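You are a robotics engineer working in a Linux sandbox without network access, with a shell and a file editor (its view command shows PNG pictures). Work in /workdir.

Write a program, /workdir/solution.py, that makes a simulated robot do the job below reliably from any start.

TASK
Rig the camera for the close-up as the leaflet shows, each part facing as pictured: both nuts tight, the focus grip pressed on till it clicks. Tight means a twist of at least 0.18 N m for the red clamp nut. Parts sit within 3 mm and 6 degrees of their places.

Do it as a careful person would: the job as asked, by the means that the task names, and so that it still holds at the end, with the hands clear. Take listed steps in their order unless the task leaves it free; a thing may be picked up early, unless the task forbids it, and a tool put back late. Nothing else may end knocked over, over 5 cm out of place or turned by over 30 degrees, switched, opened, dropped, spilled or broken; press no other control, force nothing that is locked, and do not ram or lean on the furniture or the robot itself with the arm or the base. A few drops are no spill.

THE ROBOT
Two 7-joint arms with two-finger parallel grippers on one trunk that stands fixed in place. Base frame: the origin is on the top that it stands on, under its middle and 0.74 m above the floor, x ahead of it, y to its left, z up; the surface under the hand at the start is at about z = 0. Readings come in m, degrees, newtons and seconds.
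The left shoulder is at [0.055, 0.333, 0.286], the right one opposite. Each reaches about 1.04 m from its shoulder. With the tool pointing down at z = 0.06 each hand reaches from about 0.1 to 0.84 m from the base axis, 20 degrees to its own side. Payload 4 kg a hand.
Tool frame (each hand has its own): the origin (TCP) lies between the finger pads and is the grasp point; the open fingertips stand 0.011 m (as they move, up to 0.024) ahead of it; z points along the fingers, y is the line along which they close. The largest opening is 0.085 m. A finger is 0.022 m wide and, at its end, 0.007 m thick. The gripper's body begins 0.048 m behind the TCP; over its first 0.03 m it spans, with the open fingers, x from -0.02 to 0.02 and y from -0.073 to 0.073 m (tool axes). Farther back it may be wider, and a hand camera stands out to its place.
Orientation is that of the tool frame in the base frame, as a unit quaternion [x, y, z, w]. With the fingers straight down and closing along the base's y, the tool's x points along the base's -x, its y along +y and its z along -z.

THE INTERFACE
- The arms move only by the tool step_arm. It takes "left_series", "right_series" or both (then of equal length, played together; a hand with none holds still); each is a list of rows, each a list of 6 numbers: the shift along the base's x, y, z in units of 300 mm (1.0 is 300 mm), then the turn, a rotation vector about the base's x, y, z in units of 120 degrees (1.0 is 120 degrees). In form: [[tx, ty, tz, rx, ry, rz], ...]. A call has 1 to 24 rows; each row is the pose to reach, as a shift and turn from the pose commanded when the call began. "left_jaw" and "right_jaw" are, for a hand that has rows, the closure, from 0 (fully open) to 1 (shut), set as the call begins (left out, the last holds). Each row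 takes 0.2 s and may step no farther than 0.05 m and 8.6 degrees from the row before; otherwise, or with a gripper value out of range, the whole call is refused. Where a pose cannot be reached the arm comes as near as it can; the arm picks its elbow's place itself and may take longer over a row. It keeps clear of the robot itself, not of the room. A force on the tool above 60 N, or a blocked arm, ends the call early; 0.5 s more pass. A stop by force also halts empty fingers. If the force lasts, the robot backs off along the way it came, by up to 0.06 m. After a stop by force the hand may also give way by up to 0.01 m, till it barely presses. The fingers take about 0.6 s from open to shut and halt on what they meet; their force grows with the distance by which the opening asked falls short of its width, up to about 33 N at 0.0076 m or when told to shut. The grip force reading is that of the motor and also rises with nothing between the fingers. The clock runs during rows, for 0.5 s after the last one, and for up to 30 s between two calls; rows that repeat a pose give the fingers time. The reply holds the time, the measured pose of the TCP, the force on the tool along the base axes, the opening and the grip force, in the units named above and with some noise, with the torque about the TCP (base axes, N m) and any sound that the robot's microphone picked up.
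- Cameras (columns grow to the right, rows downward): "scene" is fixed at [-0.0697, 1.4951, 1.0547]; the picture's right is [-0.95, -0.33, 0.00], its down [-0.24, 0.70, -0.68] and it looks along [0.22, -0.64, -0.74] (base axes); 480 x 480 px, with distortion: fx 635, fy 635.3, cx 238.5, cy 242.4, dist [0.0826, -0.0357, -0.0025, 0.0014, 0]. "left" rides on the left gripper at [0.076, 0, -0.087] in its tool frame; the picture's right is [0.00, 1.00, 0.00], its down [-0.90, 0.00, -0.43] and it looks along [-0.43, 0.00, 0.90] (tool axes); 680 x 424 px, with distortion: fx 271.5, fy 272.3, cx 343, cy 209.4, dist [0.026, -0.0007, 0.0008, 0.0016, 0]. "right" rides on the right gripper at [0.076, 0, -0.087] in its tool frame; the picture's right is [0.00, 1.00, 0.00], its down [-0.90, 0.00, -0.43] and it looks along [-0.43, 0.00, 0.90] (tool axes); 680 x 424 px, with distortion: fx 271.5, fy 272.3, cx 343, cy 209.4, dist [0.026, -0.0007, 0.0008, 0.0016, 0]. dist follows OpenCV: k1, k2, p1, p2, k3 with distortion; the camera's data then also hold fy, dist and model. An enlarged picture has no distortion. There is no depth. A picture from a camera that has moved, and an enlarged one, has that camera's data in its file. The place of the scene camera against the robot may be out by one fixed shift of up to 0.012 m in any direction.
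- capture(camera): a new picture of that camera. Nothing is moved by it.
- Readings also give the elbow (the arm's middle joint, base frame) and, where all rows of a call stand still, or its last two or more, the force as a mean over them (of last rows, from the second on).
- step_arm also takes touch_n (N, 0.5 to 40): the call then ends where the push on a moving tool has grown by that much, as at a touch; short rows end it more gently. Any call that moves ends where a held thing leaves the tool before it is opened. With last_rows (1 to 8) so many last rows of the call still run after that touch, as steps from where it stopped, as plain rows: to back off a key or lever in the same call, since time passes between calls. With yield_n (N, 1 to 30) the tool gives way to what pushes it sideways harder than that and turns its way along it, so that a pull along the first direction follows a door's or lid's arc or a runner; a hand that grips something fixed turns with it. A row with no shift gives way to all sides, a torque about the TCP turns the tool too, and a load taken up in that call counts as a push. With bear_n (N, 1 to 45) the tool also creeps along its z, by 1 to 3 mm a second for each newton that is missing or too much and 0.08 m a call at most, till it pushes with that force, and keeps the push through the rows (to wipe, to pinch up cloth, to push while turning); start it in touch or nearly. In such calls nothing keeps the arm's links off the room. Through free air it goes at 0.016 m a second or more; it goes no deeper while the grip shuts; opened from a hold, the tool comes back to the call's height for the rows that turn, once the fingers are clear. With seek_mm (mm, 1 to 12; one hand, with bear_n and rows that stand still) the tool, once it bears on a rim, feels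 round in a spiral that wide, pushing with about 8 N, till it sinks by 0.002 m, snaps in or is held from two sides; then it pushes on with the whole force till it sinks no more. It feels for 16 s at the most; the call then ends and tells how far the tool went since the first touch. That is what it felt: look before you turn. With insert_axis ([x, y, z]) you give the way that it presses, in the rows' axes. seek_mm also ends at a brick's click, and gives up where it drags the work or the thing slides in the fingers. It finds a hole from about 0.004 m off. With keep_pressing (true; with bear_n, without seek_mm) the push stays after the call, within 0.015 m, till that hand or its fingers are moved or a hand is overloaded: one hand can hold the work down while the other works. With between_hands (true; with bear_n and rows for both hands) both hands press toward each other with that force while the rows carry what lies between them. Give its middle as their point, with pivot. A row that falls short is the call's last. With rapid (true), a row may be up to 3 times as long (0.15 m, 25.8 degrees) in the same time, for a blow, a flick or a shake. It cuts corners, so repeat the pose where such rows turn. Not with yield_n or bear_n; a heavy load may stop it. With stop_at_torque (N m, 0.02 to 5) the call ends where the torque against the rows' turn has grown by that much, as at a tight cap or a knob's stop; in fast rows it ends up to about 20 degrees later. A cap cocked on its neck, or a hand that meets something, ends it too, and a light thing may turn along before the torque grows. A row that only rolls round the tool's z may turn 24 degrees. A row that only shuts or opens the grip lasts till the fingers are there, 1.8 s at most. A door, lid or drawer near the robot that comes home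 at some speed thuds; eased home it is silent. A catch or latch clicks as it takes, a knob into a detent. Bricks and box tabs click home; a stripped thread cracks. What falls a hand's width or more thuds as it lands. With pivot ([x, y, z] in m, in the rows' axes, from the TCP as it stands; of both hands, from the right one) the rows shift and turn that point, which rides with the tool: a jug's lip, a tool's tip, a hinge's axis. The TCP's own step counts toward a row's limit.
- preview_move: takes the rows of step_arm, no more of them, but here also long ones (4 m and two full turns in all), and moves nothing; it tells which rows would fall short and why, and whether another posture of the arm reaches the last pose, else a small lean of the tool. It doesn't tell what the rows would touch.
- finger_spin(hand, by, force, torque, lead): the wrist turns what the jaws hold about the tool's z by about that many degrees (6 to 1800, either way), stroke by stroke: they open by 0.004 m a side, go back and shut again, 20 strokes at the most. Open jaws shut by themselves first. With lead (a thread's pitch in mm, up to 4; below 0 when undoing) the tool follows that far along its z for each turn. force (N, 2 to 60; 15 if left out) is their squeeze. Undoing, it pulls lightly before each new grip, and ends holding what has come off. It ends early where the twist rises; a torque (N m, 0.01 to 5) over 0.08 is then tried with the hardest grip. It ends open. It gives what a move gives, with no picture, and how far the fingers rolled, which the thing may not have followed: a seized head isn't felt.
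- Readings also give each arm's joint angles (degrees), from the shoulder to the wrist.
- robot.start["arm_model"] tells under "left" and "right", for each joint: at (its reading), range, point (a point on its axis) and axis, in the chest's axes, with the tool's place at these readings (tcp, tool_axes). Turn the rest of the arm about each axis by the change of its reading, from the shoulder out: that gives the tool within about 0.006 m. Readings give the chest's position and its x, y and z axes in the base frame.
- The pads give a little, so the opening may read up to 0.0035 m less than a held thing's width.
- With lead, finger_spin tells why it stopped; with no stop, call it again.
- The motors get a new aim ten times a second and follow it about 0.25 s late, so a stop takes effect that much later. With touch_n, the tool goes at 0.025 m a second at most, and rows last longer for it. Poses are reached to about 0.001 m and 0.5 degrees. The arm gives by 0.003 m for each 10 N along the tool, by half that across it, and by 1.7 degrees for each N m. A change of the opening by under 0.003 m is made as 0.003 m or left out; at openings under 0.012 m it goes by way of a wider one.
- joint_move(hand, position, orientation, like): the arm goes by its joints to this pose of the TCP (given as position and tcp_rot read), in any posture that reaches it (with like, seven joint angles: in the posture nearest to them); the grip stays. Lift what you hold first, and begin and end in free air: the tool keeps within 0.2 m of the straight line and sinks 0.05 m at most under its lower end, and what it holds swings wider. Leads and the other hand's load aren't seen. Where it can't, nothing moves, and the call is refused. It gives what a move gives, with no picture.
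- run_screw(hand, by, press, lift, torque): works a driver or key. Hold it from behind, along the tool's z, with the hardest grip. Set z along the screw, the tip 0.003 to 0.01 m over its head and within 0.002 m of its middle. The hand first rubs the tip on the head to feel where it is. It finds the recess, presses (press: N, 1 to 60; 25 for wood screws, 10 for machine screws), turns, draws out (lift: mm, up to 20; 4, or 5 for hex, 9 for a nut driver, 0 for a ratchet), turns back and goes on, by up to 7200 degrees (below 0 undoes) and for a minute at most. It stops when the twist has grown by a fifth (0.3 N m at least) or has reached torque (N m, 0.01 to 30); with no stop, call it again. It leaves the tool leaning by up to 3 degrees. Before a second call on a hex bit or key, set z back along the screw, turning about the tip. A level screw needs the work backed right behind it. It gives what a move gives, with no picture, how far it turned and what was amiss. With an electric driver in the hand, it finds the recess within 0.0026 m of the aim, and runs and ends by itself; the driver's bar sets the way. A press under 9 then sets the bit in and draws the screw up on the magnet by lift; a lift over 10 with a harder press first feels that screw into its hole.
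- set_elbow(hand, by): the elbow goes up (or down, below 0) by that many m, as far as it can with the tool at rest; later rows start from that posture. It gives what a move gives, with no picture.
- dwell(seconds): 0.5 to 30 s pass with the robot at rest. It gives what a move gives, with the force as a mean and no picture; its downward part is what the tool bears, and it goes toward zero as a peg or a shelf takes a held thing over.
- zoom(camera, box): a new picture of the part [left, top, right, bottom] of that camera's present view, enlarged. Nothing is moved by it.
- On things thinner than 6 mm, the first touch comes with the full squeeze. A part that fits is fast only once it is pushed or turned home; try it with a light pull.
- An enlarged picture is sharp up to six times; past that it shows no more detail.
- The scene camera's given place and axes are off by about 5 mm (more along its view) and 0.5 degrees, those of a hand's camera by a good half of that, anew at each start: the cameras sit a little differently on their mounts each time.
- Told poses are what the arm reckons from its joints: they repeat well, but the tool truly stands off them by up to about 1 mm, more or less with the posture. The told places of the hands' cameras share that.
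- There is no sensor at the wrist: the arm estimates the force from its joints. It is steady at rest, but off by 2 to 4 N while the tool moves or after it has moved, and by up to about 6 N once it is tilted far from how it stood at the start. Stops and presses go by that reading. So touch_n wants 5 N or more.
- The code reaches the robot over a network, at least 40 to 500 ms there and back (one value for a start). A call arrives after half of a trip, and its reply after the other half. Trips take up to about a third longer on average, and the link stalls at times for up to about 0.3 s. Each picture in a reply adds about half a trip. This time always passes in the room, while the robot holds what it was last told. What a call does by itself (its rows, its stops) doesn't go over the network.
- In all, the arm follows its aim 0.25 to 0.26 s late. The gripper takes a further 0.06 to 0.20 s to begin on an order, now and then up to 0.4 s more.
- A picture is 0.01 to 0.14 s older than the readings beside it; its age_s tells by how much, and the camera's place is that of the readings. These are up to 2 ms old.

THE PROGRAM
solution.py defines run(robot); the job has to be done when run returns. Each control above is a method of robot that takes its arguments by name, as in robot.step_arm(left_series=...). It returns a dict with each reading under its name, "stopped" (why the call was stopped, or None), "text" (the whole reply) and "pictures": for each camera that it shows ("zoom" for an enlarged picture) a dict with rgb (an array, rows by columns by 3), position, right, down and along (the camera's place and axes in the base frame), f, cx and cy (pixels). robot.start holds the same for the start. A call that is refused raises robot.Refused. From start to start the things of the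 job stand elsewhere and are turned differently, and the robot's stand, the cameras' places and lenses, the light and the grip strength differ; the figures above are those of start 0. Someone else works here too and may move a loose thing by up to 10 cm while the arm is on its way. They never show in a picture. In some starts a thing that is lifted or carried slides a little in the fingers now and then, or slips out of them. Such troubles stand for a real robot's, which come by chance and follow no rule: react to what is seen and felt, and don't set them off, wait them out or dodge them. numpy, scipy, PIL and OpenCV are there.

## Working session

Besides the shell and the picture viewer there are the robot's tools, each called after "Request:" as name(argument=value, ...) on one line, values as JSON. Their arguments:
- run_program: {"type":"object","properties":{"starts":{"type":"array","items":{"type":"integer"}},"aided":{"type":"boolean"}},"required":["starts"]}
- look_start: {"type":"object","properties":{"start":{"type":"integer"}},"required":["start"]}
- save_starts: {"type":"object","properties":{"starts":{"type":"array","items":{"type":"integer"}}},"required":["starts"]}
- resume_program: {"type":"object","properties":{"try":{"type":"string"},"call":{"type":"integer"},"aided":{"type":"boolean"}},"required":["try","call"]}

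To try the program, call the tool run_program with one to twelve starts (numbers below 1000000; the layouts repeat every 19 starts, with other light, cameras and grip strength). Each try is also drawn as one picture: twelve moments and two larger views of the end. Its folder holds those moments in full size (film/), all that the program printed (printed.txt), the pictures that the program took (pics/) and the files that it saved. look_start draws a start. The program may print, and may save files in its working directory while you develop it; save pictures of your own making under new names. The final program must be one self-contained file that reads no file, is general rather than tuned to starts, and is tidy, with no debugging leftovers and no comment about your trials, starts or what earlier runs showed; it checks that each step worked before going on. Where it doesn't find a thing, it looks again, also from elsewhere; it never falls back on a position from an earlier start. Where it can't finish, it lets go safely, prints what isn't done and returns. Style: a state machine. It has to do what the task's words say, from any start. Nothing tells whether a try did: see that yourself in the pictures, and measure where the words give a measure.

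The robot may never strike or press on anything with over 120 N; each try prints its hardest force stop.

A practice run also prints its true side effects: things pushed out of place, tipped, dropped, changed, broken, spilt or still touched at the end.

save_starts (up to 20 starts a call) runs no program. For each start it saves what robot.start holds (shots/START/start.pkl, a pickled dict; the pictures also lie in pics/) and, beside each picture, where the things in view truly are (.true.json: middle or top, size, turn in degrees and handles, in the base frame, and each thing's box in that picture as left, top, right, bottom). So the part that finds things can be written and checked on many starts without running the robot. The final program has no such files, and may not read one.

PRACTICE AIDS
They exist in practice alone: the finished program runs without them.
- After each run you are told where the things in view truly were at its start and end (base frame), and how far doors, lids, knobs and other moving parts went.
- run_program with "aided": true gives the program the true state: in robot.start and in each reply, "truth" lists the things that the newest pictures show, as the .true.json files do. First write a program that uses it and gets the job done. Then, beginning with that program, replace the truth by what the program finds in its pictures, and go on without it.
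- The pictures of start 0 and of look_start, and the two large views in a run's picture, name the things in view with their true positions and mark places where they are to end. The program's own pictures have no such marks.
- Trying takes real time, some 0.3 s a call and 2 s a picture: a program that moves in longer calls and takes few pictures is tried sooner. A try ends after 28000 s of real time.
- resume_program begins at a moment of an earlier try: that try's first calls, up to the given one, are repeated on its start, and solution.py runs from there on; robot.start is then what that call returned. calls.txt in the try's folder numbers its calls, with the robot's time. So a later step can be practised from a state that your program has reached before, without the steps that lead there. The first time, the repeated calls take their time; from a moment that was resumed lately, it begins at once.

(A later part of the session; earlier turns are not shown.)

```bash
cd /workdir; cat w/src/60_planner.py w/src/70_pilot.py
```

```text
# ---------------------------------------------------------------- planning

PITCHES = (0, 12, -12, 24, -24, 36, -36, 48, -48, 60)
CARRY_HEIGHT, BACK_OFF = 0.085, 0.08
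STAGING = 3.0
PICK_MARGINS, RELEASE_MARGINS = (9 * MM, 6 * MM, 4 * MM), (4 * MM, 2.5 * MM)


@dataclass(frozen=True, eq=False)
class Grasp:
    """The tool's pose in a part's frame, and the part's width between the pads."""
    tool: np.ndarray
    width: float
    pitch: float
    cost: float


@dataclass
class Access:
    """How the open hand gets to a grasp or away from it: its opening and the direction that leads away."""
    opening: float
    way: np.ndarray
    straight: float
    cost: float


@dataclass
class Move:
    """One pick and place; the seat is in the host's frame, or on the table if there is no host."""
    arm: Arm
    part: Thing
    grasp: Grasp
    entry: Access
    host: Thing
    seat: np.ndarray
    exit: Access
    cost: float

    @property
    def goal(self):
        return self.host.frame @ self.seat if self.host else self.seat


@lru_cache(maxsize=None)
def grasps_of(kind):
    grasps = []
    for hold in KINDS[kind].holds:
        tip = fingertip(hold.width * MM)
        for yaw in range(0, 360, 180 if KINDS[kind].period else 30):
            for pitch in PITCHES:
                tool = tool_pose((0, 0, 0), hold.across + yaw, (0, pitch))
                lowest = apply(tool, [(x, 0, tip) for x in both(0.011)])[:, 2].min()
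                contact = apply(tool, (-pitch / 48 * 6 * MM, 0, tip - 7 * MM))
                tool[:3, 3] = np.array([*hold.spot, hold.tips]) * MM - (*contact[:2], lowest)
                grasps.append(Grasp(tool, hold.width * MM, pitch, hold.cost + (pitch / 26) ** 2))
    return sorted(grasps, key=lambda grasp: grasp.cost)


@lru_cache(maxsize=None)
def coarse_skin(shape):
    return shape.skin(0.012)


def raised(frame, height, way=UP):
    return shift(way * height) @ frame


class Planner:
    """Finds grasps, viewpoints and ways that the arms can take without touching anything."""

    def __init__(self, bench, arms):
        self.bench, self.arms = bench, arms
        self.rests = {arm: arm.tool for arm in arms}
        self.failed = []

    def reaches(self, arm, tool):
        """Whether the arm can take the pose, clear of the resting arm and of what is tall."""
        links = arm.links(tool)
        if links is None:
            return False
        other = next(other for other in self.arms if other is not arm)
        resting = other.links(self.rests[other])
        if resting is not None and np.linalg.norm(links[:, None] - resting, axis=2).min() < 0.16:
            return False
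        return nearest_gap(links[6:-5], self.bench.robot[:1] + self.bench.stands, 0.07) >= 0.07

    def gap(self, tool, width, solids, limit, spacing=3.5 * MM):
        """The hand's room among the solids, up to a limit; the robot's own body counts as wider."""
        pads, rest = (apply(tool, points) for points in hand_skin(round(width / MM), spacing))
        if pads[:, 2].min() < 0.8 * MM or rest[:, 2].min() < 6 * MM:
            return -1.0
        return min(nearest_gap(pads, solids, limit), nearest_gap(rest, solids, limit + 3 * MM) - 2 * MM,
                   nearest_gap(rest, self.bench.robot, limit + 11 * MM) - 10 * MM)

    def access(self, arm, shape, frame, grasp, solids, margins, straight):
        """The best way to take a part at this pose, or to leave it there; it moves straight up for a stretch."""
        tool, need = frame @ grasp.tool, margins[-1] * 0.4
        load = (shape, inverse(grasp.tool))

        def clear(poses, width, obstacles):
            return all(self.reaches(arm, at) and self.gap(at, width, obstacles, need) >= need for at in poses)

        top = raised(tool, straight)
        if not clear((tool, raised(tool, straight / 2), top), grasp.width, solids):
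            return None
        ways = [way for way in (-tool[:3, 2], UP)[:2 if grasp.pitch else 1]
                if all(self.is_free(arm, raised(top, distance, way), grasp.width, solids, need, load)
                       for distance in (0.02, 0.045, BACK_OFF))]
        roll = max(abs(arm.posture(tool)[0][6]) - 150, 0) / 20
        for rank, margin in enumerate(margins):
            opening = min(max(grasp.width + 2 * margin, 0.0125), FULL_OPENING)
            for way in ways:
                poses = [raised(tool, distance, way) for distance in (0, 0.01, 0.025, 0.05, BACK_OFF)]
                if clear(poses, opening, solids + [(shape, frame)]):
                    room = self.gap(tool, opening, solids, 2 * need)
                    pads = apply(tool, hand_skin(round(opening / MM), 0.01)[0])
                    cluttered = self.bench.clutter.query(pads)[0].min() < 7 * MM
                    return Access(opening, way, straight, 0.25 * rank + 0.8 * (2 - room / need) + 2 * cluttered + roll)
        return None

    def entry(self, arm, part, frame, grasp):
        if any(tried is grasp and by is arm and apart(at, frame)[0] < 0.01 for by, tried, at in self.failed):
            return None
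        straight = KINDS[part.kind].guide * MM + 5 * MM if part.host else 0.022 if part.kind in CARDS else 0.012
        return self.access(arm, part.shape, frame, grasp, self.bench.solids(part), PICK_MARGINS, straight)

    def fittings(self, part, host, seat, keep=None):
        """The ways to put a part on its seat, cheapest first, each as a move without an entry."""
        traits, solids, moves = KINDS[part.kind], self.bench.solids(part), []
        for arm in self.arms:
            for grasp in grasps_of(part.kind):
                if abs(grasp.pitch) > traits.pitch or keep and (arm, grasp) != keep:
                    continue
                for yaw in range(0, 360, traits.period or 30):
                    goal = raised(host.frame @ seat @ pose(yaw=yaw), traits.drop * MM)
                    access = self.access(arm, part.shape, goal, grasp, solids, RELEASE_MARGINS, (traits.guide + 15) * MM)
                    if access:
                        flipped = part.kind in CARDS and apart(part.frame, goal)[1] > 120
                        cost = grasp.cost + access.cost + 1.5 * flipped + 0.8 * (arm.side == 'right')
                        cost += abs(arm.posture(goal @ grasp.tool)[0][6]) / 90 * (part.kind == 'nut')
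                        moves.append(Move(arm, part, grasp, None, host, seat @ pose(yaw=yaw), access, cost))
        return sorted(moves, key=lambda move: move.cost)

    def cheapest(self, fittings, frame, limit=math.inf):
        """The cheapest of the fittings that can start with the part at this pose."""
        best, entries = None, {}
        for move in fittings:
            if move.cost >= limit:
                break
            if (move.arm, move.grasp) not in entries:
                entries[move.arm, move.grasp] = self.entry(move.arm, move.part, frame, move.grasp)
            entry = entries[move.arm, move.grasp]
            if entry and move.cost + entry.cost < limit:
                limit = move.cost + entry.cost
                best = replace(move, entry=entry, cost=limit)
        return best

    def staging(self, part, cost_from, limit=math.inf):
        """A move that sets the part down on bare table; cost_from(pose, limit) prices going on from there."""
        if part.kind in CARDS + ('rod',):
            return None
        picks = [(arm, grasp, self.entry(arm, part, part.frame, grasp)) for arm in self.arms for grasp in grasps_of(part.kind)]
        picks = sorted(((STAGING + grasp.cost / 2 + entry.cost + 0.4 * (arm.side == 'right'), arm, grasp, entry)
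                        for arm, grasp, entry in picks if entry), key=lambda pick: pick[0])[:6]
        best, shape, solids = None, part.shape, self.bench.solids(part)
        spots = [spot for spot, room in self.bench.free_spots() if room > np.hypot(*(shape.high - shape.low)[:2]) / 2 + 0.01]
        for spot in spots if picks else ():
            for yaw in range(0, 360, 45):
                seat = pose(*spot, -shape.low[2], yaw) @ shift(-shape.middle * [1, 1, 0])
                later = cost_from(seat, limit - picks[0][0])
                for cost, arm, grasp, entry in picks:
                    access = cost + later < limit and self.access(arm, shape, seat, grasp, solids, PICK_MARGINS, 0.012)
                    if access and cost + later + access.cost < limit:
                        best = Move(arm, part, grasp, entry, None, seat, access, cost + later + access.cost)
                        limit = best.cost - 0.3
        return best

    def plan(self, part, host, seat):
        """The next move that brings the part toward its seat, or None."""
        def cost_from(frame, limit):
            move = self.cheapest(fittings, frame, limit)
            return move.cost if move else math.inf

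        fittings = self.fittings(part, host, seat)
        direct = self.cheapest(fittings, part.frame)
        if fittings and (not direct or direct.cost > fittings[0].cost + STAGING):
            return self.staging(part, cost_from, direct.cost if direct else math.inf) or direct
        return direct

    def clearing(self, part, host, seat):
        """A move that takes a loose neighbour out of the way to the part or to its seat, or None."""
        places = np.array([part.centre, (host.frame @ seat)[:3, 3]])

        def nearness(point):
            return np.linalg.norm(places - point, axis=1).min()

        loose = [thing for thing in self.bench.things if thing is not part and not thing.host and KINDS[thing.kind].holds]
        for other in sorted(loose, key=lambda thing: nearness(thing.centre))[:4]:
            self.bench.things.remove(other)
            helps = self.plan(part, host, seat)
            self.bench.things.append(other)
            move = helps and self.staging(other, lambda frame, _: 0.0 if nearness(frame[:3, 3]) > 0.17 else math.inf)
            if move:
                return move
        return None

    def is_free(self, arm, tool, width, solids, room, load=None):
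        """Whether the hand, with its (shape, pose in the tool's frame) load, has this much room."""
        if not self.reaches(arm, tool) or self.gap(tool, width, solids, room, 0.01) < room:
            return False
        return not load or nearest_gap(apply(tool @ load[1], coarse_skin(load[0])), solids, room) >= room

    def route(self, arm, goal, width, solids, load=None):
        """Poses that lead up, round the shoulder and down to the goal, or None."""
        def free(poses, room):
            return all(self.is_free(arm, at, width, solids, room, load) for at in poses)

        def tops(end, height, shifts):
            """The poses that can be reached in a straight line from an end, higher and farther in or out."""
            hanging = end[2, 3] - apply(end @ load[1], load[0].corners)[:, 2].min() if load else 0.025
            radius, bearing, z, yaw, *lean = arm.polar(end)
            options = (arm.at_polar(radius + out, bearing, max(z, height + hanging), yaw, *(lean if abs(out) < 0.1 else ()))
                       for out in shifts)
            return [top for top in options if free(between(end, top, 0.025), MM)]

        start = arm.aim
        if apart(start, goal)[0] < 0.06 and apart(start, goal)[1] < 30 and free(between(start, goal, 0.01), 2 * MM):
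            return between(start, goal, 0.03)
        for shifts in ((0,), (0, -0.06, 0.06, -0.15, 0.15)):
            for height in CARRY_HEIGHT + np.array([0, 0.03, 0.06, 0.09, 0.13, 0.17, 0.22]):
                for ends in product(tops(start, height, shifts), tops(goal, height, shifts)):
                    for bulge in (0, 0.07, -0.07, 0.14, -0.14):
                        fine = arm.swing(*ends, bulge, 0.5)
                        if all(arm.posture(at) for at in fine) and free(fine[1:-2], 0.012) and free(fine[:1] + fine[-2:], 3 * MM):
                            poses = between(start, ends[0], 0.04) + arm.swing(*ends, bulge) + between(ends[1], goal, 0.04)
                            return [at for at, last in zip(poses, [start] + poses) if not np.allclose(at, last)] or [goal]
        return None

    def vantage(self, arm, target, distance, yaw, solids, load=None):
        """A free pose from which the camera sees the target, as near as can be to the wish."""
        wishes = [(farther / 0.04 + abs(aside) / 25 + math.hypot(*tilt) / 14, farther, aside, tilt)
                  for farther in (0, 0.04, 0.09) for aside in range(-40, 41, 20)
                  for tilt in ((0, 0), (0, 15), (0, -15), (18, 0), (-18, 0), (0, 30), (0, -30), (33, 0), (-33, 0))]
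        for _, farther, aside, tilt in sorted(wishes, key=lambda wish: wish[0]):
            tool = tool_pose(target, yaw + aside, tilt) @ pose(z=-distance - farther)
            if self.is_free(arm, tool, FULL_OPENING, solids, 0.014, load):
                return tool
        return None


# ---------------------------------------------------------------- moving and measuring

SURVEY_HEIGHT = 0.36
FIRST_STOPS = ((0.3, 60, 0), (0.55, 35, 12), (0.3, 10, 0), (0.55, -2, 12), (0.3, -35, 0))
MORE_STOPS = ((0.56, -35, 15), (0.68, -55, 25), (0.45, -68, 0), (0.53, 70, 12), (0.3, 100, 0))
TOUCH = 7.0


def slack(x, y, z, *degrees):
    """How freely a fit may shift (mm) and turn a thing."""
    return np.r_[np.array([x, y, z]) * MM, np.radians(degrees)]


ASSEMBLY_SLACK = slack(1.5, 1.5, 0.5, 0.15, 0.15, 0.6)
HOST_SLACK = slack(0.3, 0.3, 0.1, 0.2, 0.2, 0.4)
SEATED_SLACK = slack(0.8, 0.8, 3, 1.5, 1.5, 1.5)
PERCHED_SLACK = slack(4, 4, 10, 6, 6, 6)
GRIPPED_SLACK = slack(2, 0.5, 0.4, 0.3, 0.7, 0.5)
CARRIED_SLACK = slack(2, 0.3, 2, 0.3, 3, 0.4)


class Pilot:
    """Moves one arm at a time while the other rests, and measures things with its camera."""

    def __init__(self, robot):
        self.link = Link(robot)
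        self.arms = [Arm(self.link, side) for side in ('left', 'right')]
        self.bench = Bench([arm.shoulder for arm in self.arms])
        self.planner = Planner(self.bench, self.arms)
        self.part, self.held = None, None

    def load(self):
        """The held part's shape and its pose in the tool's frame, or None."""
        return None if self.held is None else (self.part.shape, self.held)

    def obstacles(self, *without):
        return self.bench.solids(*without, *([] if self.held is None else [self.part]))

    def follow(self, poses, width=None, **options):
        stopped = self.arm.play(poses, width, **options)
        if stopped:
            raise Setback(f'the {self.arm.side} arm stopped: {stopped}')

    def line(self, goal, pace=0.03, width=None, **options):
        """A straight move; pace is the length of a row."""
        self.follow(between(self.arm.aim, goal, pace), width, **options)

    def travel(self, goal, opening=FULL_OPENING):
        """Goes to the goal by a free way, with the part that the hand holds or else at this opening."""
        opening = opening if self.held is None else None
        poses = self.planner.route(self.arm, goal, opening or self.arm.width, self.obstacles(), self.load())
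        if not poses:
            raise Setback('there is no free way')
        self.follow(poses, opening)
        self.arm.raise_elbow()

    def rest_pose(self, arm):
        """Folded and high: the left arm turned aside, the right one no farther than the kit needs."""
        if arm.side == 'left':
            return arm.at_polar(0.3, 100, SURVEY_HEIGHT, 280)
        aside = self.bench.sled.frame[1, 3] - 0.62 - arm.shoulder[1]
        bearing = math.degrees(math.asin(np.clip(aside / 0.27, -0.87, 0.77)))
        return arm.at_polar(0.27, bearing, SURVEY_HEIGHT, bearing + 180)

    def park(self):
        self.travel(self.planner.rests[self.arm])

    def use(self, arm):
        if arm is not self.arm:
            self.park()
            self.arm = arm

    def fold(self):
        """Raises both hands and draws the right one in, before anything is known of the table."""
        for self.arm in self.arms[::-1]:
            place = self.arm.polar(self.arm.tool)
            place[2] = SURVEY_HEIGHT
            self.line(self.arm.at_polar(*place), 0.04, FULL_OPENING)
            if self.arm.side == 'right':
                self.line(self.arm.at_polar(0.27, *place[1:]), 0.04)
            self.planner.rests[self.arm] = self.arm.tool

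    def make_room(self):
        """Turns the right arm out of the kit's part of the table."""
        left, right = self.arms
        self.arm = right
        self.follow(right.swing(right.tool, self.rest_pose(right)))
        self.arm = left
        self.planner.rests = {arm: self.rest_pose(arm) for arm in self.arms}

    def look(self, points=None, margin=0.012):
        view = self.arm.look(points, margin)
        view.blockers += self.bench.robot
        return view

    def look_at(self, thing, margin=0.012):
        return self.look(apply(thing.frame, thing.shape.corners), margin)

    def look_at_load(self, *more):
        points = apply(self.arm.tool @ self.held, self.part.shape.corners)
        return self.look(np.vstack([np.clip(points, *(self.arm.tool[:3, 3] + side for side in both(0.09))), *more]))

    def hide_load(self, view):
        """The view with the held part counted among what blocks it."""
        if self.held is not None:
            view.blockers.append((self.part.shape, self.arm.tool @ self.held))
        return view

    def look_across(self, thing, tool, margin):
        """A picture of the thing with the hand turned a quarter from this pose, as a list of one or none."""
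        roll = (self.arm.posture(tool) or [np.zeros(7)])[0][6] * self.arm.sign
        side = self.planner.vantage(self.arm, thing.centre, 0.11, yaw_and_lean(tool)[0] + math.copysign(90, roll),
                                    self.obstacles())
        if side is None:
            return []
        self.travel(side)
        return [self.look_at(thing, margin)]

    def tour(self, stops, turned=0):
        """Whole pictures from high stops (radius, bearing, lean) of the left arm that lie over the kit."""
        self.use(self.arms[0])
        views = []
        for radius, bearing, lean in stops:
            tool = self.arm.at_polar(radius, bearing, SURVEY_HEIGHT + 0.01, bearing + 180 + turned, 0, lean)
            over_kit = all(-0.4 < tool[1, 3] - sled.frame[1, 3] < 0.5 for sled in self.bench.all_of('sled'))
            if over_kit and self.planner.reaches(self.arm, tool):
                self.travel(tool)
                views.append(self.look())
        return views

    def circle(self, target, distance, turns, points=None):
        """Pictures of a place with the hand turned by each of the angles from its middle roll."""
        bearing, views = self.arm.polar(shift(target))[1], []
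        for angle in turns:
            tool = self.planner.vantage(self.arm, target, distance, bearing + 180 + angle, self.obstacles(), self.load())
            if tool is not None:
                self.travel(tool)
                views.append(self.hide_load(self.look(points)))
        return views

    def calibrate_on(self, thing, earlier=()):
        """Finds how the camera sits on the hand, from pictures all round a thing."""
        height = self.bench.top_of(thing) - thing.centre[2]
        points = thing.centre + np.clip(apply(thing.frame, thing.shape.corners) - thing.centre, -0.08, 0.08)
        views = self.circle(thing.centre, height + 0.06, (-135, -45, 45, 135), points)
        views += self.circle(thing.centre, height + 0.17, (90, -90), points)
        if len(views) >= 3:
            frame, self.arm.correction = calibrate(
                self.bench.pieces(thing), thing.frame, views + list(earlier), self.arm.correction, 8 * MM,
                self.obstacles(*self.bench.family(thing)))
            thing.put(frame, thing.host)
            self.arm.calibrated = thing is self.bench.sled

    def refit(self, thing, views, reach, freedom, *without):
        """Fits a thing with all that is mounted on it; gives its pose and the share of its edges that were found."""
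        members = [member for member in self.bench.family(thing) if member not in without]
        pieces = [(member.shape, inverse(thing.frame) @ member.frame) for member in members]
        others = self.obstacles(*members)
        frame = fit(pieces, thing.frame, views, reach, freedom, others)
        found = edges_of(pieces, frame, views, MM, others)
        return frame, np.concatenate([edges.matched for edges in found]).mean() if found else 0.0

    def measure_sled(self, views, reach, *without):
        """Follows the sled where it has shifted a little; tells whether it was made out."""
        sled = self.bench.sled
        frame, share = self.refit(sled, views, reach, ASSEMBLY_SLACK, *without)
        note('sled', share, difference(sled.frame, frame) * 1e3)
        if share > 0.4:
            sled.put(frame)
        return share > 0.4

    def find_sled(self):
        """Looks for the sled round the place where it last stood."""
        sled = self.bench.sled
        before, middle = sled.frame, sled.frame[:2, 3]
        views = self.circle(sled.centre, self.bench.top_of(sled) + 0.15, (-80, 0, 80))
        guesses = Sweep(views, middle - 0.14, middle + 0.14, 0.17).search(sled.shape, np.eye(4), 360, 3)
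        matches = []
        for guess in [before] + [frame for _, frame in guesses]:
            sled.put(guess)
            matches.append(self.refit(sled, views, 8 * MM, ON_TABLE))
        frame, share = max(matches, key=lambda match: match[1])
        note('find sled', share, difference(before, frame) * 1e3)
        sled.put(frame if share > 0.35 else before)
        if share <= 0.35:
            raise Setback('the sled is not in sight')

    def measure_load(self, view, start, reach, freedom):
        """Fits the held part from a pose in the tool's frame; gives such a pose and the verdict on it."""
        tool, shape, others = self.arm.tool, self.part.shape, self.obstacles()
        frame = fit(alone(shape), tool @ start, [view], reach, freedom, others, tool[:3, :3])
        return inverse(tool) @ frame, judge(shape, frame, [view], others)

    def track_load(self, view):
        """Notices where the held part has slid in the fingers."""
        before = judge(self.part.shape, self.arm.tool @ self.held, [view], self.obstacles())
        slides = [np.eye(4), pose(z=5 * MM), pose(x=4 * MM), pose(x=-4 * MM), turn((0, 1, 0), 8), turn((0, 1, 0), -8)]
        fits = [self.measure_load(view, slide @ self.held, 4 * MM, CARRIED_SLACK) for slide in slides]
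        held, verdict = max(fits, key=lambda pair: pair[1].score)
        note('load', before, verdict, (held[:3, 3] - self.held[:3, 3]) * 1e3, np.degrees(difference(self.held, held)[3:]))
        if verdict.edges > before.edges + 0.12 and verdict.score > before.score:
            self.held = held
```

```bash
cd /workdir; cat w/src/80_job.py w/dbg.py; cat w/show.py w/n.sh w/t_held.py
```

```text
# ---------------------------------------------------------------- the job

HOSTS = {host for _, host, _ in LEAFLET}
SURROUNDS = Shape([box(both(45), both(45), (-15, 20), DARK)]).corners
FEELERS = ((0, 0), (0, 0), (0.9, 0), (-0.9, 0), (0, 0.9), (0, -0.9), (1.2, 1.2), (-1.2, -1.2), (1.2, -1.2), (-1.2, 1.2))
NUT_TORQUE, NUT_PITCH = 0.3, 1.0
PATIENCE = 8


class Job(Pilot):
    """The state machine; each state is a method that returns the next state."""

    def __init__(self, robot):
        super().__init__(robot)
        self.fitted = {}
        self.step, self.move, self.origin = None, None, None
        self.last_seen, self.searches = None, 0
        self.setbacks = Counter()
        self.attempts = 0

    def run(self):
        state = self.survey
        while state:
            try:
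                state = state()
            except Setback as setback:
                print(f'{state.__name__}: {setback}')
                self.setbacks[self.step] += 1
                state = self.recover if self.setbacks[self.step] < PATIENCE else self.finish

    def survey(self):
        """Finds the sled and the kit, and how the left camera sits on its hand."""
        self.fold()
        views = self.tour(FIRST_STOPS, 40 * self.setbacks[None])
        shape = SHAPES['sled']
        guess = Sweep(views, (0.2, -0.1), (0.5, 0.8), 0.17).search(shape, np.eye(4), 360, 1)[0][1]
        frame, self.arm.correction = calibrate(alone(shape), guess, views, self.arm.correction, 8 * MM)
        if judge(shape, frame, views).score < KINDS['sled'].proof:
            raise Setback('the sled is not in sight')
        self.bench.things = [Thing('sled', frame)]
        self.make_room()
        views += self.tour(MORE_STOPS)
        self.travel(tool_pose((frame[0, 3] + 0.05, frame[1, 3], SURVEY_HEIGHT), 180, (0, 30)))
        views.append(self.look())
        self.calibrate_on(self.bench.sled, views)
        self.bench.map_table(self.bench.recognise_all(views))
        return self.search if any(self.bench.missing(kind) for kind, _, _ in LEAFLET) else self.choose

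    def search(self):
        """Looks for what is missing: round where it was last seen, or else over the whole table."""
        if self.last_seen is not None:
            kind, place = self.last_seen
            self.last_seen = None
            views = self.circle(place * [1, 1, 0], 0.2, (-110, 0, 110))
            self.bench.recognise(kind, Sweep(views, place - 0.15, place + 0.15, 0.16))
            note('searched near', kind, self.bench.missing(kind))
            return self.choose
        self.searches += 1
        views = self.tour(FIRST_STOPS + MORE_STOPS, 70 * (-1) ** self.searches)
        for rack in self.bench.all_of('card rack') if any(self.bench.missing(kind) for kind in CARDS) else ():
            views += self.circle(rack.centre, 0.16, (-110, 0, 110), apply(rack.frame, rack.shape.corners * 1.5))
        self.bench.recognise_all(views, 0.8)
        note('searched', [kind for kind in KINDS if self.bench.missing(kind)])
        if self.step is not None and self.bench.missing(LEAFLET[self.step][0]):
            raise Setback(f'the {LEAFLET[self.step][0]} is not in sight')
        return self.choose

    def choose(self):
        """Plans the next move toward the leaflet's first open step."""
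        self.step = next((step for step in range(len(LEAFLET)) if step not in self.fitted), None)
        if self.step is None:
            return self.finish
        kind, host, place = LEAFLET[self.step]
        parts = [part for part in self.bench.all_of(kind) if part not in self.fitted.values()]
        if not parts or self.last_seen is not None:
            return self.search
        host, seat = self.bench.all_of(host)[0], shift(np.array(place) * MM)
        parts = [part for part in parts if part.host] or parts
        moves = [move for move in (self.planner.plan(part, host, seat) for part in parts) if move]
        if not moves and self.setbacks[self.step]:
            moves = [move for move in (self.planner.clearing(part, host, seat) for part in parts) if move]
        if not moves:
            self.planner.failed.clear()
            self.lose(parts[0])
            raise Setback(f'no hand can take the {kind}')
        self.move = min(moves, key=lambda move: move.cost)
        self.part = self.move.part
        self.use(self.move.arm)
        if not self.arm.calibrated:
            self.calibrate_on(self.bench.sled if self.move.host else self.part)
        return self.inspect

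    def lose(self, part, place=None):
        self.bench.things.remove(part)
        self.last_seen = part.kind, part.centre if place is None else place

    def inspect(self):
        """Measures the part closely, just before taking it."""
        move, part = self.move, self.part
        hover = raised(part.frame @ move.grasp.tool, BACK_OFF, move.entry.way)
        views = self.look_across(part, hover, 0.02) if KINDS[part.kind].period else []
        self.travel(hover, move.entry.opening)
        views.append(self.look_at(part, 0.02))
        verdict, frame = self.bench.best_match(part.kind, part.frame, views, 8 * MM, self.obstacles(part))
        latest = judge(part.shape, frame, views[-1:], self.obstacles(part))
        note('inspect', verdict, latest, apart(frame, part.frame), frame[:3, 3] * 1e3)
        if verdict.score < 0.3 or latest.score < 0.2:
            self.bench.rejected.append((part.kind, part.frame))
            self.lose(part)
            print(f'the {part.kind} is not where it was')
            return self.search
        turned = apart(frame, part.frame)[1]
        part.put(frame, part.host)
        move.entry = self.planner.entry(self.arm, part, frame, move.grasp)
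        return self.grasp if move.entry and turned < 30 else self.choose

    def grasp(self):
        """Closes the fingers on the part and lifts it clear."""
        move, arm, part = self.move, self.arm, self.part
        tool = part.frame @ move.grasp.tool
        self.origin = Move(arm, part, move.grasp, None, None, part.frame, move.entry, 0.0)
        self.line(raised(tool, BACK_OFF - 0.01, move.entry.way), width=move.entry.opening)
        stopped = arm.play(between(arm.aim, tool, 0.005), touch_n=TOUCH)
        if stopped and apart(arm.tool, tool)[0] > 2 * MM:
            self.planner.failed.append((arm, move.grasp, part.frame))
            raise Setback(f'the fingers met something on their way to the {part.kind}')
        arm.set_width(0)
        note('gripped', stopped, arm.width, arm.reading('grip_force'), difference(tool, arm.tool) * 1e3)
        if not self.is_gripped():
            raise Setback(f'the fingers did not close on the {part.kind}')
        self.held = inverse(move.grasp.tool)
        held, verdict = self.measure_load(self.look_at_load(), self.held, 3 * MM, GRIPPED_SLACK)
        note('in hand', verdict, (held[:3, 3] - self.held[:3, 3]) * 1e3, np.degrees(difference(self.held, held)[3:]))
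        self.held = held
        top = raised(arm.aim, move.entry.straight)
        self.follow(between(arm.aim, top, 0.008) + between(top, raised(top, BACK_OFF / 2, move.entry.way), 0.02))
        return self.carry

    def is_gripped(self):
        width = self.move.grasp.width
        return max(width - 4.5 * MM, 1.5 * MM) < self.arm.width < width + 2.5 * MM

    def seat_tool(self, height):
        """The tool's pose that holds the part this high over its goal."""
        return raised(self.move.goal, height) @ inverse(self.held)

    def mouth(self):
        """How high over its goal the part meets its guides."""
        return KINDS[self.part.kind].guide * MM if self.move.host else self.move.exit.straight - 6 * MM

    def carry(self):
        """Brings the part high over its goal and makes sure of the sled and of the part's seat in the hand."""
        move, shape = self.move, self.part.shape
        low = self.mouth() + 0.02
        over = self.bench.top_of(self.bench.sled, self.part) + 0.015 - move.goal[2, 3] - shape.low[2]
        self.travel(self.seat_tool(over if over > low and self.planner.reaches(self.arm, self.seat_tool(over)) else low))
        if not self.is_gripped():
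            raise Setback(f'the {self.part.kind} has left the hand')
        self.track_load(self.look_at_load())
        if move.host and not self.measure_sled([self.hide_load(self.look(apply(move.goal, SURROUNDS * 1.8)))], 5 * MM):
            self.find_sled()
            self.replan()
            self.travel(self.seat_tool(low))
        self.line(self.seat_tool(low), 0.02)
        self.attempts = 0
        return self.align

    def replan(self):
        """Finds anew how the held part goes onto a host that has moved."""
        move = self.move
        fittings = self.planner.fittings(self.part, move.host, move.seat, (self.arm, move.grasp))
        if not fittings:
            self.move = self.origin
        else:
            self.move = fittings[0]

    def align(self):
        """Measures the held part and its seat in one picture, just above the guides."""
        move = self.move
        self.line(self.seat_tool(self.mouth() + 0.006), 0.005, touch_n=TOUCH)
        view = self.look_at_load(apply(raised(move.goal, self.mouth() / 2), SURROUNDS))
        self.track_load(view)
        if move.host:
            if not self.measure_sled([self.hide_load(view)], 2.5 * MM):
                raise Setback('the sled is not where it was')
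            if move.host.host:
                frame, share = self.refit(move.host, [view], 1.5 * MM, HOST_SLACK)
                note('host', share, difference(move.host.frame, frame) * 1e3)
                move.host.put(frame, move.host.host)
        return self.insert

    def insert(self):
        """Lowers the part into its guides, feeling round for them where it meets their rim."""
        kind, mouth = self.part.kind, self.mouth()
        drop = KINDS[kind].drop * MM if self.move.host else 0.0
        aside = self.move.goal[:3, :2] @ FEELERS[self.attempts] * MM
        above, entered = (raised(self.seat_tool(height), 1, aside) for height in (mouth + 0.004, max(mouth - 0.005, drop)))
        self.line(above, 0.01)
        poses = between(above, entered, 0.0015) + between(entered, self.seat_tool(drop), 0.003)
        stopped = self.arm.play(poses, touch_n=TOUCH)
        height = self.arm.tool[2, 3] - self.seat_tool(0)[2, 3]
        note('inserted', self.attempts, stopped, difference(self.seat_tool(drop), self.arm.tool) * 1e3, self.arm.reading('wrist_force'))
        if not self.is_gripped():
            raise Setback(f'the {kind} has left the hand')
        if height < max(mouth - 0.005, drop + 0.002):
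            if not self.move.host:
                return self.release
            if kind in ('nut', 'grip'):
                return self.tighten if kind == 'nut' else self.press
            if height > drop + 0.004:
                stopped = self.arm.play(between(self.arm.aim, self.seat_tool(drop), 0.002), touch_n=2 * TOUCH)
                note('pushed', stopped, difference(self.seat_tool(drop), self.arm.tool) * 1e3)
            return self.release
        self.attempts += 1
        self.line(raised(self.arm.aim, 0.006), 0.01)
        if self.attempts == len(FEELERS):
            raise Setback(f'the {kind} does not go in')
        return self.align if self.attempts % 3 == 1 else self.insert

    def tighten(self):
        """Runs the nut down, centring the hand between turns, till the twist has stopped it twice running."""
        arm, stops = self.arm, 0
        place = (self.move.goal @ self.move.grasp.tool)[:3, 3] - UP * 2.5 * MM
        self.part.put(self.move.goal, self.move.host)
        self.held = None
        for _ in range(9):
            arm.set_width(0.042)
            self.line(tool_pose(place, yaw_and_lean(arm.tool)[0]), 0.01)
            reply = self.link.call('finger_spin', hand=arm.side, by=120 if stops else 720, torque=NUT_TORQUE, lead=NUT_PITCH)
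            arm.forget_aim()
            note('spin', (arm.tool[:3, 3] - place) * 1e3, reply['text'])
            stops = stops + 1 if 'twist' in (reply['stopped'] or '') else 0
            if stops == 2:
                self.move.exit.opening = 0.044
                return self.release
        raise Setback('the nut does not come tight')

    def press(self):
        """Presses the focus grip on till it is heard to snap in."""
        self.arm.play(between(self.arm.aim, self.seat_tool(-0.014), 0.001), touch_n=32)
        heard = self.link.reply['text']
        note('pressed', difference(self.seat_tool(0), self.arm.tool) * 1e3, heard)
        self.line(self.seat_tool(0), 0.005)
        if 'snap' not in heard and 'click' not in heard:
            raise Setback('the focus grip did not click')
        return self.release

    def release(self):
        """Opens the fingers and backs off."""
        move = self.move
        self.arm.set_width(move.exit.opening)
        self.part.put(move.goal, move.host)
        self.held = None
        self.line(raised(self.arm.aim, BACK_OFF, move.exit.way), 0.015)
        return self.verify if move.host else self.choose

    def verify(self):
        """Looks whether the part sits on its seat; if not, it will be taken again from where it is."""
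        part, move = self.part, self.move
        views = [self.look_at(part, 0.04)]
        if part.kind in HOSTS or part.kind == 'rod':
            views += self.look_across(part, self.arm.tool, 0.04)
        self.measure_sled(views, 3 * MM, part)
        frame = fit(alone(part.shape), move.goal, views, 4 * MM, SEATED_SLACK, self.obstacles(part))
        verdict = judge(part.shape, frame, views, self.obstacles(part))
        note('verify', verdict, (inverse(move.goal) @ frame)[:3, 3] * 1e3, np.degrees(difference(move.goal, frame)[3:]))
        if part.kind in HOSTS:
            part.put(frame, move.host)
        self.fitted[self.step] = part
        return self.choose

    def recover(self):
        """Gets the hand clear after a setback, and takes up the work again."""
        arm = self.arm
        arm.forget_aim()
        if not self.bench.stands:
            return self.survey
        if self.held is not None and self.is_gripped():
            self.line(raised(arm.aim, max(self.seat_tool(self.mouth() + 0.02)[2, 3] - arm.aim[2, 3], 0.005)), 0.008)
            if self.move is not self.origin and self.setbacks[self.step] % 2 == 0:
                self.planner.failed.append((arm, self.move.grasp, self.origin.seat))
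                self.move = self.origin
            return self.carry
        if self.held is not None:
            self.lose(self.part, arm.tool[:3, 3])
            self.held = None
        arm.set_width(min(arm.width + 0.012, FULL_OPENING))
        if arm.tool[2, 3] < 0.25:
            self.line(raised(arm.aim, 0.06, -arm.tool[:3, 2]), 0.015)
        return self.choose

    def finish(self):
        """Leaves the hands clear and tells what is not done."""
        undone = [LEAFLET[step][0] for step in range(len(LEAFLET)) if step not in self.fitted]
        print('not fitted: ' + ', '.join(undone) if undone else 'the camera is rigged')
        with suppress(Setback):
            self.park()
        return None


def run(robot):
    Job(robot).run()


# ---- development harness (not part of the final program)
import os, pickle, time, re, traceback, resource, builtins
np.set_printoptions(precision=1, suppress=True, linewidth=200)
JOB = None
START = int(re.findall(r'start(\d+)', os.getcwd())[-1])
COUNT = dict(calls=0, looks=0)
def brief(t): return ' | '.join(l for l in t.split('\n') if not re.match(r'(left_|right_|chest|time_s)', l) and 'joints allow' not in l)
def note(*a):
    def f(v):
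        if isinstance(v, Verdict): return f'[e{v.edges:.2f} c{v.colours:.2f} x{v.extent:.1f} s{v.score:.2f}]'
        if isinstance(v, (float, np.floating)): return f'{v:.3f}' if abs(v) > .1 else f'{v:.4f}'
        if isinstance(v, tuple): return '(' + ' '.join(f(x) for x in v) + ')'
        if isinstance(v, str): return brief(v)
        return re.sub(r'\s+', ' ', str(v))
    with open('notes.txt', 'a') as o: builtins.print(f"  c{COUNT['calls']} v{COUNT['looks']}", *map(f, a), file=o)
def print(*a, **k):
    note('!!', *a); builtins.print(f"c{COUNT['calls']} s{JOB.step}", *[str(x)[:110] for x in a], flush=True)
_call = Link.call
def call(self, name, **k):
    r = _call(self, name, **k); COUNT['calls'] += 1
    with open('log.txt', 'a') as f:
        sd = JOB.arm.side
        f.write(f"{COUNT['calls']} t={self.reply['time_s']} {STATE[0]} {name} { {a: (len(b) if 'series' in a else round(b, 2) if isinstance(b, float) else b) for a, b in k.items()} } p={self.reply[sd+'_position']} F={self.reply[sd+'_wrist_force']} w={self.reply[sd+'_grip_width']} q={self.reply[sd+'_joint angles']} {brief(r['text']) if name != 'zoom' else ''}\n")
    if 'heard' in r['text']: note('HEARD', STATE[0], r['text'])
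    return r
Link.call = call
_look = Pilot.look
def look(self, *a, **k):
    v = _look(self, *a, **k); COUNT['looks'] += 1
    os.makedirs('my', exist_ok=True); n = f"my/{COUNT['looks']:03d}"
    cv2.imwrite(n + '.png', v.rgb[..., ::-1])
    th = self.bench.things
    pickle.dump((v.frame, v.f, v.centre, [self.arm.tool], dict(width=self.arm.width, side=self.arm.side, corr=self.arm.correction, held=self.held,
        part=th.index(self.part) if self.part in th else None, things=[(t.kind, t.frame, th.index(t.host) if t.host in th else None) for t in th],
        stands=[f for _, f in self.bench.stands], state=STATE[0], step=self.step, truth=self.link.reply.get('truth'))), open(n + '.pkl', 'wb'))
    return v
Pilot.look = look
STATE = ['']
def traced(name):
    f = getattr(Job, name)
    def g(self):
        STATE[0] = name
        if name == 'inspect':
            m = self.move
            note(f"== t={self.link.reply['time_s']:.0f} step {self.step} {m.part.kind} {m.arm.side} p{m.grasp.pitch} w{m.grasp.width*1e3:.0f} open {m.entry.opening*1e3:.0f}/{m.exit.opening*1e3:.0f} cost {m.cost:.1f} {'' if m.host else 'STAGE'}")
        return f(self)
    g.__name__ = name
    setattr(Job, name, g)
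for n in ('survey', 'choose', 'search', 'inspect', 'grasp', 'carry', 'align', 'insert', 'tighten', 'press', 'release', 'verify', 'recover', 'review', 'finish'):
    if hasattr(Job, n): traced(n)
_cal = Pilot.calibrate_on
def cal(self, thing, *a):
    _cal(self, thing, *a); note('calibrated', self.arm.side, thing.kind, difference(np.eye(4), self.arm.correction) * 1e3, thing.frame[:3, 3] * 1e3, yaw_of(thing.frame))
Pilot.calibrate_on = cal
def run(robot):
    global JOB
    JOB = Job(robot)
    for s in range(len(LEAFLET)):
        if START in STEPS and s not in STEPS[START]: JOB.fitted[s] = None
    t = time.process_time()
    try: JOB.run()
    except Exception: note(traceback.format_exc()); builtins.print(traceback.format_exc()[-500:])
    builtins.print('END', JOB.link.reply['time_s'], COUNT, 'cpu', round(time.process_time() - t), 'MB', resource.getrusage(resource.RUSAGE_SELF).ru_maxrss // 1024)
STEPS = {}
exec(open('/workdir/w/ld.py').read())
def view(run,n):
    p=f'/workdir/runs/{run}/my/{n:03d}'; fr,f,c,bl,d=pickle.load(open(p+'.pkl','rb'))
    v=View(cv2.imread(p+'.png')[...,::-1].copy(),fr,f,c[0],c[1],[(gripper_shape(round(d['width']*1e3),1.5),bl[0])]); v.d=d; v.tool=bl[0]
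    v.solids=[(SHAPES[k],(bl[0]@d['held'] if i==d['part'] and d['held'] is not None else f)) for i,(k,f,h) in enumerate(d['things'])]
    return v
def overlay(v,sc=1):
    img=cv2.resize(v.rgb,(680*sc,424*sc)) if tuple(v.size)!=(680*sc,424*sc) else v.rgb.copy()
    k=img.shape[1]/v.size[0]
    allS=v.solids+[(gripper_shape(round(v.d['width']*1e3)),v.tool)]
    for i,(sh,fr) in enumerate(allS):
        px=np.linalg.norm(apply(fr,sh.middle)-v.eye)/v.f
        p,_=sh.outline(apply(inverse(fr),v.eye),max(5*px,sh.radius/200)); p=apply(fr,p); p=p[v.inside(v.project(p))]
        p=p[~hidden(v.eye,p,allS[:i]+allS[i+1:])]
        for q in v.project(p):
            x,y=int(round((q[0]+.5)*k-.5)),int(round((q[1]+.5)*k-.5))
            img[y:y+2,x:x+2]=(255,0,255) if i==v.d['part'] else (0,255,255) if i==len(allS)-1 else (0,255,0)
    return img
if __name__=='__main__':
    raw=sys.argv[1]=='-r'; a=sys.argv[1+raw:]; ims=[]
    for x in a:
        if not x.isdigit(): run=x; continue
        v=view(run,int(x)); im=cv2.resize(v.rgb,(680,424)) if raw else overlay(v)
        cv2.putText(im,f"{run[:3]}/{run[9:]} v{x} {v.d['state']}",(4,14),0,.5,(255,255,0)); ims.append(im)
    save('/workdir/w/a.png',grid(ims,2 if len(ims)<5 else 3))
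#!/bin/bash
# usage: n.sh RUN fromcall tocall [grep -v pattern]
awk -v a=$2 -v b=$3 '{c=substr($1,2)+0; if(c>=a&&c<=b)print}' /workdir/runs/$1/notes.txt | sed -E 's/^  //; s/stopped in row ([0-9]+) \((left|right) hand\): the force on the tool changed[^[]*/touch@\1 /; s/stopped: the twist.*/TWIST/; s/\[ /[/g; s/ \]/]/g; s/-0\.([] ])/0\1/g; s/([0-9])\.([] ])/\1\2/g' | grep -Ev "${4:-XXXX}" | cut -c1-170
exec(open('/workdir/w/show.py').read().split("if __name__")[0])
def true_of(v,kind,near):
    T=v.d['truth']; T=T['things'] if isinstance(T,dict) and 'things' in T else T
    c=[t for t in T or [] if NAMES.get(t['name'])==kind]
    return min(c,key=lambda t:np.linalg.norm(np.array(t['centre'])-near),default=None)
if __name__=='__main__':
  for run in sys.argv[1:]:
    last=None; line=''
    for p in sorted(glob.glob(f'/workdir/runs/{run}/my/*.pkl')):
        n=int(p[-7:-4]); v=view(run,n); d=v.d
        if d['held'] is None: continue
        kind=d['things'][d['part']][0]; t=true_of(v,kind,v.tool[:3,3])
        if not t: continue
        c=apply(inverse(v.tool),t['centre'])*1e3
        if d['state']=='grasp':
            if line: print(line)
            ref=c; line=f"{run[4:]} v{n} {kind} err0 {(apply(d['held'],SHAPES[kind].middle)*1e3-c).round(1)} :"
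        elif line: line+=f" {(c-ref).round(1)}"
    print(line)
```

```bash
cd /workdir; ls runs | tail -10; grep -h -o "[a-z ]*reach[^|]*" runs/021_*/log.txt | sed -E 's/[0-9.]+/N/g' | sort | uniq -c | sort -rn | head; echo; grep -n " press " runs/021_start8/log.txt | cut -c1-420 | head -4; echo;  grep -n " press " runs/021_start1/log.txt | cut -c1-420 | head -4; echo; grep -n -B4 -A2 "left the tool" runs/021_start4/log.txt | cut -c1-300
```

```text
019_start3
020_start9
021_start0
021_start1
021_start2
021_start3
021_start4
021_start5
021_start7
021_start8
      8  right hand out of reach, approached as far as the arm can: row N (row N: joint N at its end (N is at the shoulder); short by N m and N degrees)

261:261 t=901.5 press step_arm {'left_series': 16, 'touch_n': 32} p=[0.3024, 0.1402, 0.0553] F=[-0.2, 3.2, 30.3] w=0.0308 q=[4.4, 37.2, -46.5, 130.2, 52.6, 33.8, 88.3] heard: snap
262:262 t=902.4 press step_arm {'left_series': 1} p=[0.3024, 0.1402, 0.0553] F=[2.4, 3.2, 18.4] w=0.0308 q=[4.4, 37.2, -46.5, 130.2, 52.6, 33.8, 88.2] 

232:232 t=858.1 press step_arm {'left_series': 15, 'touch_n': 32} p=[0.3022, 0.0405, 0.0533] F=[-2.4, -1.7, 22.3] w=0.0312 q=[66.8, 34.0, 23.3, 119.5, -25.1, 31.2, -115.5] heard: snap
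233:233 t=859.4 press step_arm {'left_series': 2} p=[0.3022, 0.0405, 0.0533] F=[1.0, -6.7, 9.3] w=0.0312 q=[66.9, 34.0, 23.4, 119.5, -25.0, 31.2, -115.6] 

218-218 t=519.4 grasp step_arm {'right_series': 14, 'touch_n': 7.0} p=[0.0721, 0.1545, 0.0313] F=[0.6, 0.1, 1.4] w=0.0459 q=[67.0, 50.0, -35.1, 97.4, 38.6, 45.2, 61.4] 
219-219 t=521.8 grasp step_arm {'right_series': 1, 'right_jaw': 1.0} p=[0.0717, 0.1548, 0.0309] F=[1.1, 0.6, -0.3] w=0.0289 q=[67.0, 50.1, -35.3, 97.2, 38.5, 45.4, 61.6] 
220-220 t=521.8 grasp zoom {'camera': 'right', 'box': [242, 197, 442, 322]} p=[0.0717, 0.1548, 0.0309] F=[1.1, 0.6, -0.3] w=0.0289 q=[67.0, 50.1, -35.3, 97.2, 38.5, 45.4, 61.6] 
221-221 t=524.4 grasp step_arm {'right_series': 5} p=[0.0716, 0.1544, 0.0836] F=[0.1, -0.3, -1.3] w=0.0289 q=[64.9, 45.4, -39.0, 95.4, 34.7, 51.9, 64.6] 
222:222 t=526.2 carry step_arm {'right_series': 19} p=[0.1137, 0.1369, 0.1162] F=[0.4, 0.4, 0.2] w=0.0 q=[60.4, 39.6, -36.2, 96.7, 27.9, 53.0, 53.3] stopped in row 5 (right hand): the held thing left the tool; the commanded pose is now the measured one
223-223 t=527.6 recover step_arm {'right_series': 1, 'right_jaw': 0.86} p=[0.1139, 0.1367, 0.1162] F=[0.7, 0.1, 0.0] w=0.0119 q=[60.4, 39.6, -36.2, 96.7, 27.9, 53.0, 53.2] 
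224-224 t=529.5 recover step_arm {'right_series': 5} p=[0.1139, 0.1367, 0.1767] F=[0.4, -0.5, -1.5] w=0.0119 q=[58.5, 34.9, -39.2, 92.2, 24.1, 61.6, 56.4] 
```

```bash
cd /workdir; grep -n "right" runs/021_start5/log.txt | grep -v zoom | sed -E "s/'right_series'/n/; s/F=\[[^]]*\]//; s/w=[0-9.]*//" | cut -c1-250 | tail -42
```

```text
1:1 t=1.4 survey step_arm {n: 3, 'right_jaw': 0.0} p=[0.4623, -0.4237, 0.3604]   q=[28.4, 18.6, 59.5, 82.4, -16.2, 87.9, -149.7] 
2:2 t=3.4 survey step_arm {n: 4} p=[0.323, -0.3907, 0.359]   q=[34.8, -9.5, 40.3, 103.4, 6.3, 83.8, -175.6] 
15:15 t=37.8 survey step_arm {n: 17} p=[0.2003, -0.5615, 0.36]   q=[54.4, -44.5, 53.2, 103.4, 35.5, 104.2, -59.6] 
134:134 t=290.0 choose step_arm {n: 20, 'right_jaw': 0.0} p=[0.4187, -0.044, 0.1553]   q=[175.5, -51.3, 105.5, 98.6, 51.9, 72.8, -161.3] 
135:135 t=291.7 choose step_arm {n: 3, 'right_jaw': 0.0} p=[0.4141, -0.0349, 0.1521]   q=[175.4, -61.8, 92.6, 98.4, 62.1, 83.8, -170.7] right hand out of reach, approached as far as the arm can: row 1 (row 1: joint 1 at its end (1 is at the shoulder)
136:136 t=292.9 recover step_arm {n: 1, 'right_jaw': 0.0} p=[0.4141, -0.0349, 0.1522]   q=[175.4, -61.8, 92.6, 98.4, 62.1, 83.8, -170.7] 
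137:137 t=294.7 recover step_arm {n: 4} p=[0.4139, -0.0358, 0.2127]   q=[174.7, -54.7, 91.6, 93.2, 54.6, 86.9, -165.5] 
138:138 t=296.1 choose step_arm {n: 4, 'right_jaw': 0.0} p=[0.4134, -0.0312, 0.2084]   q=[175.4, -56.0, 90.9, 93.1, 55.8, 87.5, -167.0] right hand out of reach, approached as far as the arm can: row 1 (row 1: joint 1 at its end (1 is at the shoulder)
139:139 t=297.3 recover step_arm {n: 1, 'right_jaw': 0.0} p=[0.4134, -0.0314, 0.2083]   q=[175.4, -56.0, 91.0, 93.1, 55.8, 87.4, -167.1] 
140:140 t=299.2 recover step_arm {n: 5} p=[0.4133, -0.0315, 0.2694]   q=[175.4, -49.5, 90.8, 86.3, 49.3, 91.8, -161.7] 
141:141 t=300.7 choose step_arm {n: 5, 'right_jaw': 0.0} p=[0.4141, -0.0303, 0.2665]   q=[175.7, -49.7, 91.1, 86.3, 49.5, 91.6, -161.8] right hand out of reach, approached as far as the arm can: row 1 (row 1: joint 1 at its end (1 is at the shoulder)
142:142 t=301.9 recover step_arm {n: 1, 'right_jaw': 0.0} p=[0.4141, -0.0303, 0.2666]   q=[175.6, -49.7, 91.1, 86.3, 49.5, 91.6, -161.8] 
143:143 t=303.4 choose step_arm {n: 5, 'right_jaw': 0.0} p=[0.4134, -0.0297, 0.265]   q=[175.3, -49.6, 91.0, 87.2, 49.7, 90.6, -162.5] right hand out of reach, approached as far as the arm can: row 1 (row 1: joint 1 at its end (1 is at the shoulder);
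144:144 t=304.5 recover step_arm {n: 1, 'right_jaw': 0.0} p=[0.4135, -0.0295, 0.2651]   q=[175.3, -49.6, 91.0, 87.1, 49.7, 90.6, -162.5] 
145:145 t=305.9 choose step_arm {n: 5, 'right_jaw': 0.0} p=[0.4141, -0.0283, 0.263]   q=[175.5, -49.7, 91.2, 87.1, 49.8, 90.4, -162.5] right hand out of reach, approached as far as the arm can: row 1 (row 1: joint 1 at its end (1 is at the shoulder);
146:146 t=307.2 recover step_arm {n: 1, 'right_jaw': 0.0} p=[0.4141, -0.0283, 0.2632]   q=[175.5, -49.7, 91.2, 87.1, 49.8, 90.4, -162.6] 
147:147 t=308.6 choose step_arm {n: 5, 'right_jaw': 0.0} p=[0.4143, -0.0265, 0.2616]   q=[175.1, -49.6, 91.1, 87.8, 50.0, 89.4, -163.3] right hand out of reach, approached as far as the arm can: row 1 (row 1: joint 1 at its end (1 is at the shoulder)
148:148 t=309.8 recover step_arm {n: 1, 'right_jaw': 0.0} p=[0.4144, -0.0266, 0.2616]   q=[175.1, -49.6, 91.1, 87.8, 50.0, 89.4, -163.3] 
149:149 t=311.4 choose step_arm {n: 5, 'right_jaw': 0.0} p=[0.4148, -0.0255, 0.2597]   q=[175.4, -49.8, 91.4, 87.8, 50.1, 89.2, -163.3] right hand out of reach, approached as far as the arm can: row 1 (row 1: joint 1 at its end (1 is at the shoulder)
150:150 t=312.5 recover step_arm {n: 1, 'right_jaw': 0.0} p=[0.4148, -0.0254, 0.2598]   q=[175.3, -49.8, 91.4, 87.8, 50.1, 89.2, -163.3] 
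151:151 t=313.9 choose step_arm {n: 4, 'right_jaw': 0.0} p=[0.4154, -0.0245, 0.2587]   q=[175.6, -49.9, 91.7, 87.7, 50.2, 89.1, -163.7] right hand out of reach, approached as far as the arm can: row 1 (row 1: joint 1 at its end (1 is at the shoulder)
152:152 t=319.1 finish step_arm {n: 20, 'right_jaw': 0.0} p=[0.1996, -0.5607, 0.3592]   q=[53.9, -44.3, 53.4, 103.5, 35.1, 103.8, -59.2] 
153:153 t=322.6 finish set_elbow {'hand': 'right', 'by': 0.11} p=[0.2, -0.5607, 0.3601]   q=[-5.6, -10.2, 44.4, 103.2, 7.1, 84.3, -10.0] 
```

```bash
cd /workdir; grep -n "==" runs/021_start1/notes.txt | cut -c1-100; grep -n "==" runs/021_start2/notes.txt | tail -12 | cut -c1-100
```

```text
2:  c38 v15 == t=78 step 0 rod left p0 w15 open 33/23 cost 0.0 
13:  c61 v23 == t=141 step 1 rod left p0 w15 open 23/20 cost 1.0 
24:  c83 v31 == t=177 step 2 clamp left p0 w24 open 42/32 cost 0.1 
36:  c120 v44 == t=250 step 3 clamp right p0 w24 open 42/32 cost 0.9 
47:  c143 v51 == t=306 step 4 nut left p0 w29 open 47/37 cost 0.1 
66:  c182 v58 == t=562 step 5 nut left p0 w29 open 47/37 cost 0.1 
82:  c215 v64 == t=820 step 6 grip left p0 w31 open 49/39 cost 0.0 
95:  c236 v70 == t=864 step 7 camera left p-24 w70 open 85/78 cost 2.9 
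106:  c259 v78 == t=905 step 8 lens left p-12 w48 open 66/56 cost 0.2 
118:  c282 v85 == t=954 step 9 cartridge right p0 w4 open 22/12 cost 0.8 
130:  c305 v92 == t=998 step 10 battery left p-12 w37 open 55/45 cost 0.2 
142:  c326 v99 == t=1035 step 11 hood left p12 w48 open 66/56 cost 0.2 
153:  c349 v107 == t=1077 step 12 orange left p0 w6 open 24/14 cost 0.0 
165:  c370 v114 == t=1113 step 13 green left p0 w6 open 24/14 cost 0.0 
177:  c391 v121 == t=1151 step 14 bar left p0 w26 open 44/34 cost 0.0 
189:  c414 v129 == t=1194 step 15 microphone left p0 w24 open 42/32 cost 0.0 
218:  c464 v139 == t=1272 step 16 floodlight left p0 w54 open 72/62 cost 0.0 
230:  c488 v147 == t=1320 step 17 monitor left p0 w22 open 40/30 cost 0.0 
242:  c508 v154 == t=1351 step 18 diffuser left p0 w4 open 22/12 cost 0.0 
151:  c325 v91 == t=1042 step 9 cartridge left p0 w4 open 22/12 cost 0.6 
163:  c346 v98 == t=1085 step 10 battery left p0 w21 open 39/39 cost 3.5 STAGE
170:  c364 v103 == t=1121 step 10 battery left p0 w37 open 55/45 cost 0.0 
182:  c384 v110 == t=1157 step 11 hood left p24 w48 open 66/66 cost 3.8 STAGE
189:  c402 v115 == t=1194 step 11 hood left p12 w48 open 66/56 cost 0.2 
200:  c424 v123 == t=1237 step 12 orange left p0 w6 open 24/14 cost 0.0 
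212:  c445 v130 == t=1276 step 13 green left p0 w6 open 24/14 cost 0.0 
224:  c467 v137 == t=1319 step 14 bar left p-12 w26 open 44/34 cost 0.2 
236:  c490 v145 == t=1365 step 15 microphone left p-12 w24 open 42/32 cost 0.2 
248:  c511 v152 == t=1406 step 16 floodlight left p0 w54 open 72/62 cost 0.0 
260:  c534 v160 == t=1452 step 17 monitor left p-24 w22 open 40/30 cost 0.9 
272:  c556 v167 == t=1494 step 18 diffuser left p0 w4 open 22/12 cost 0.0 
```

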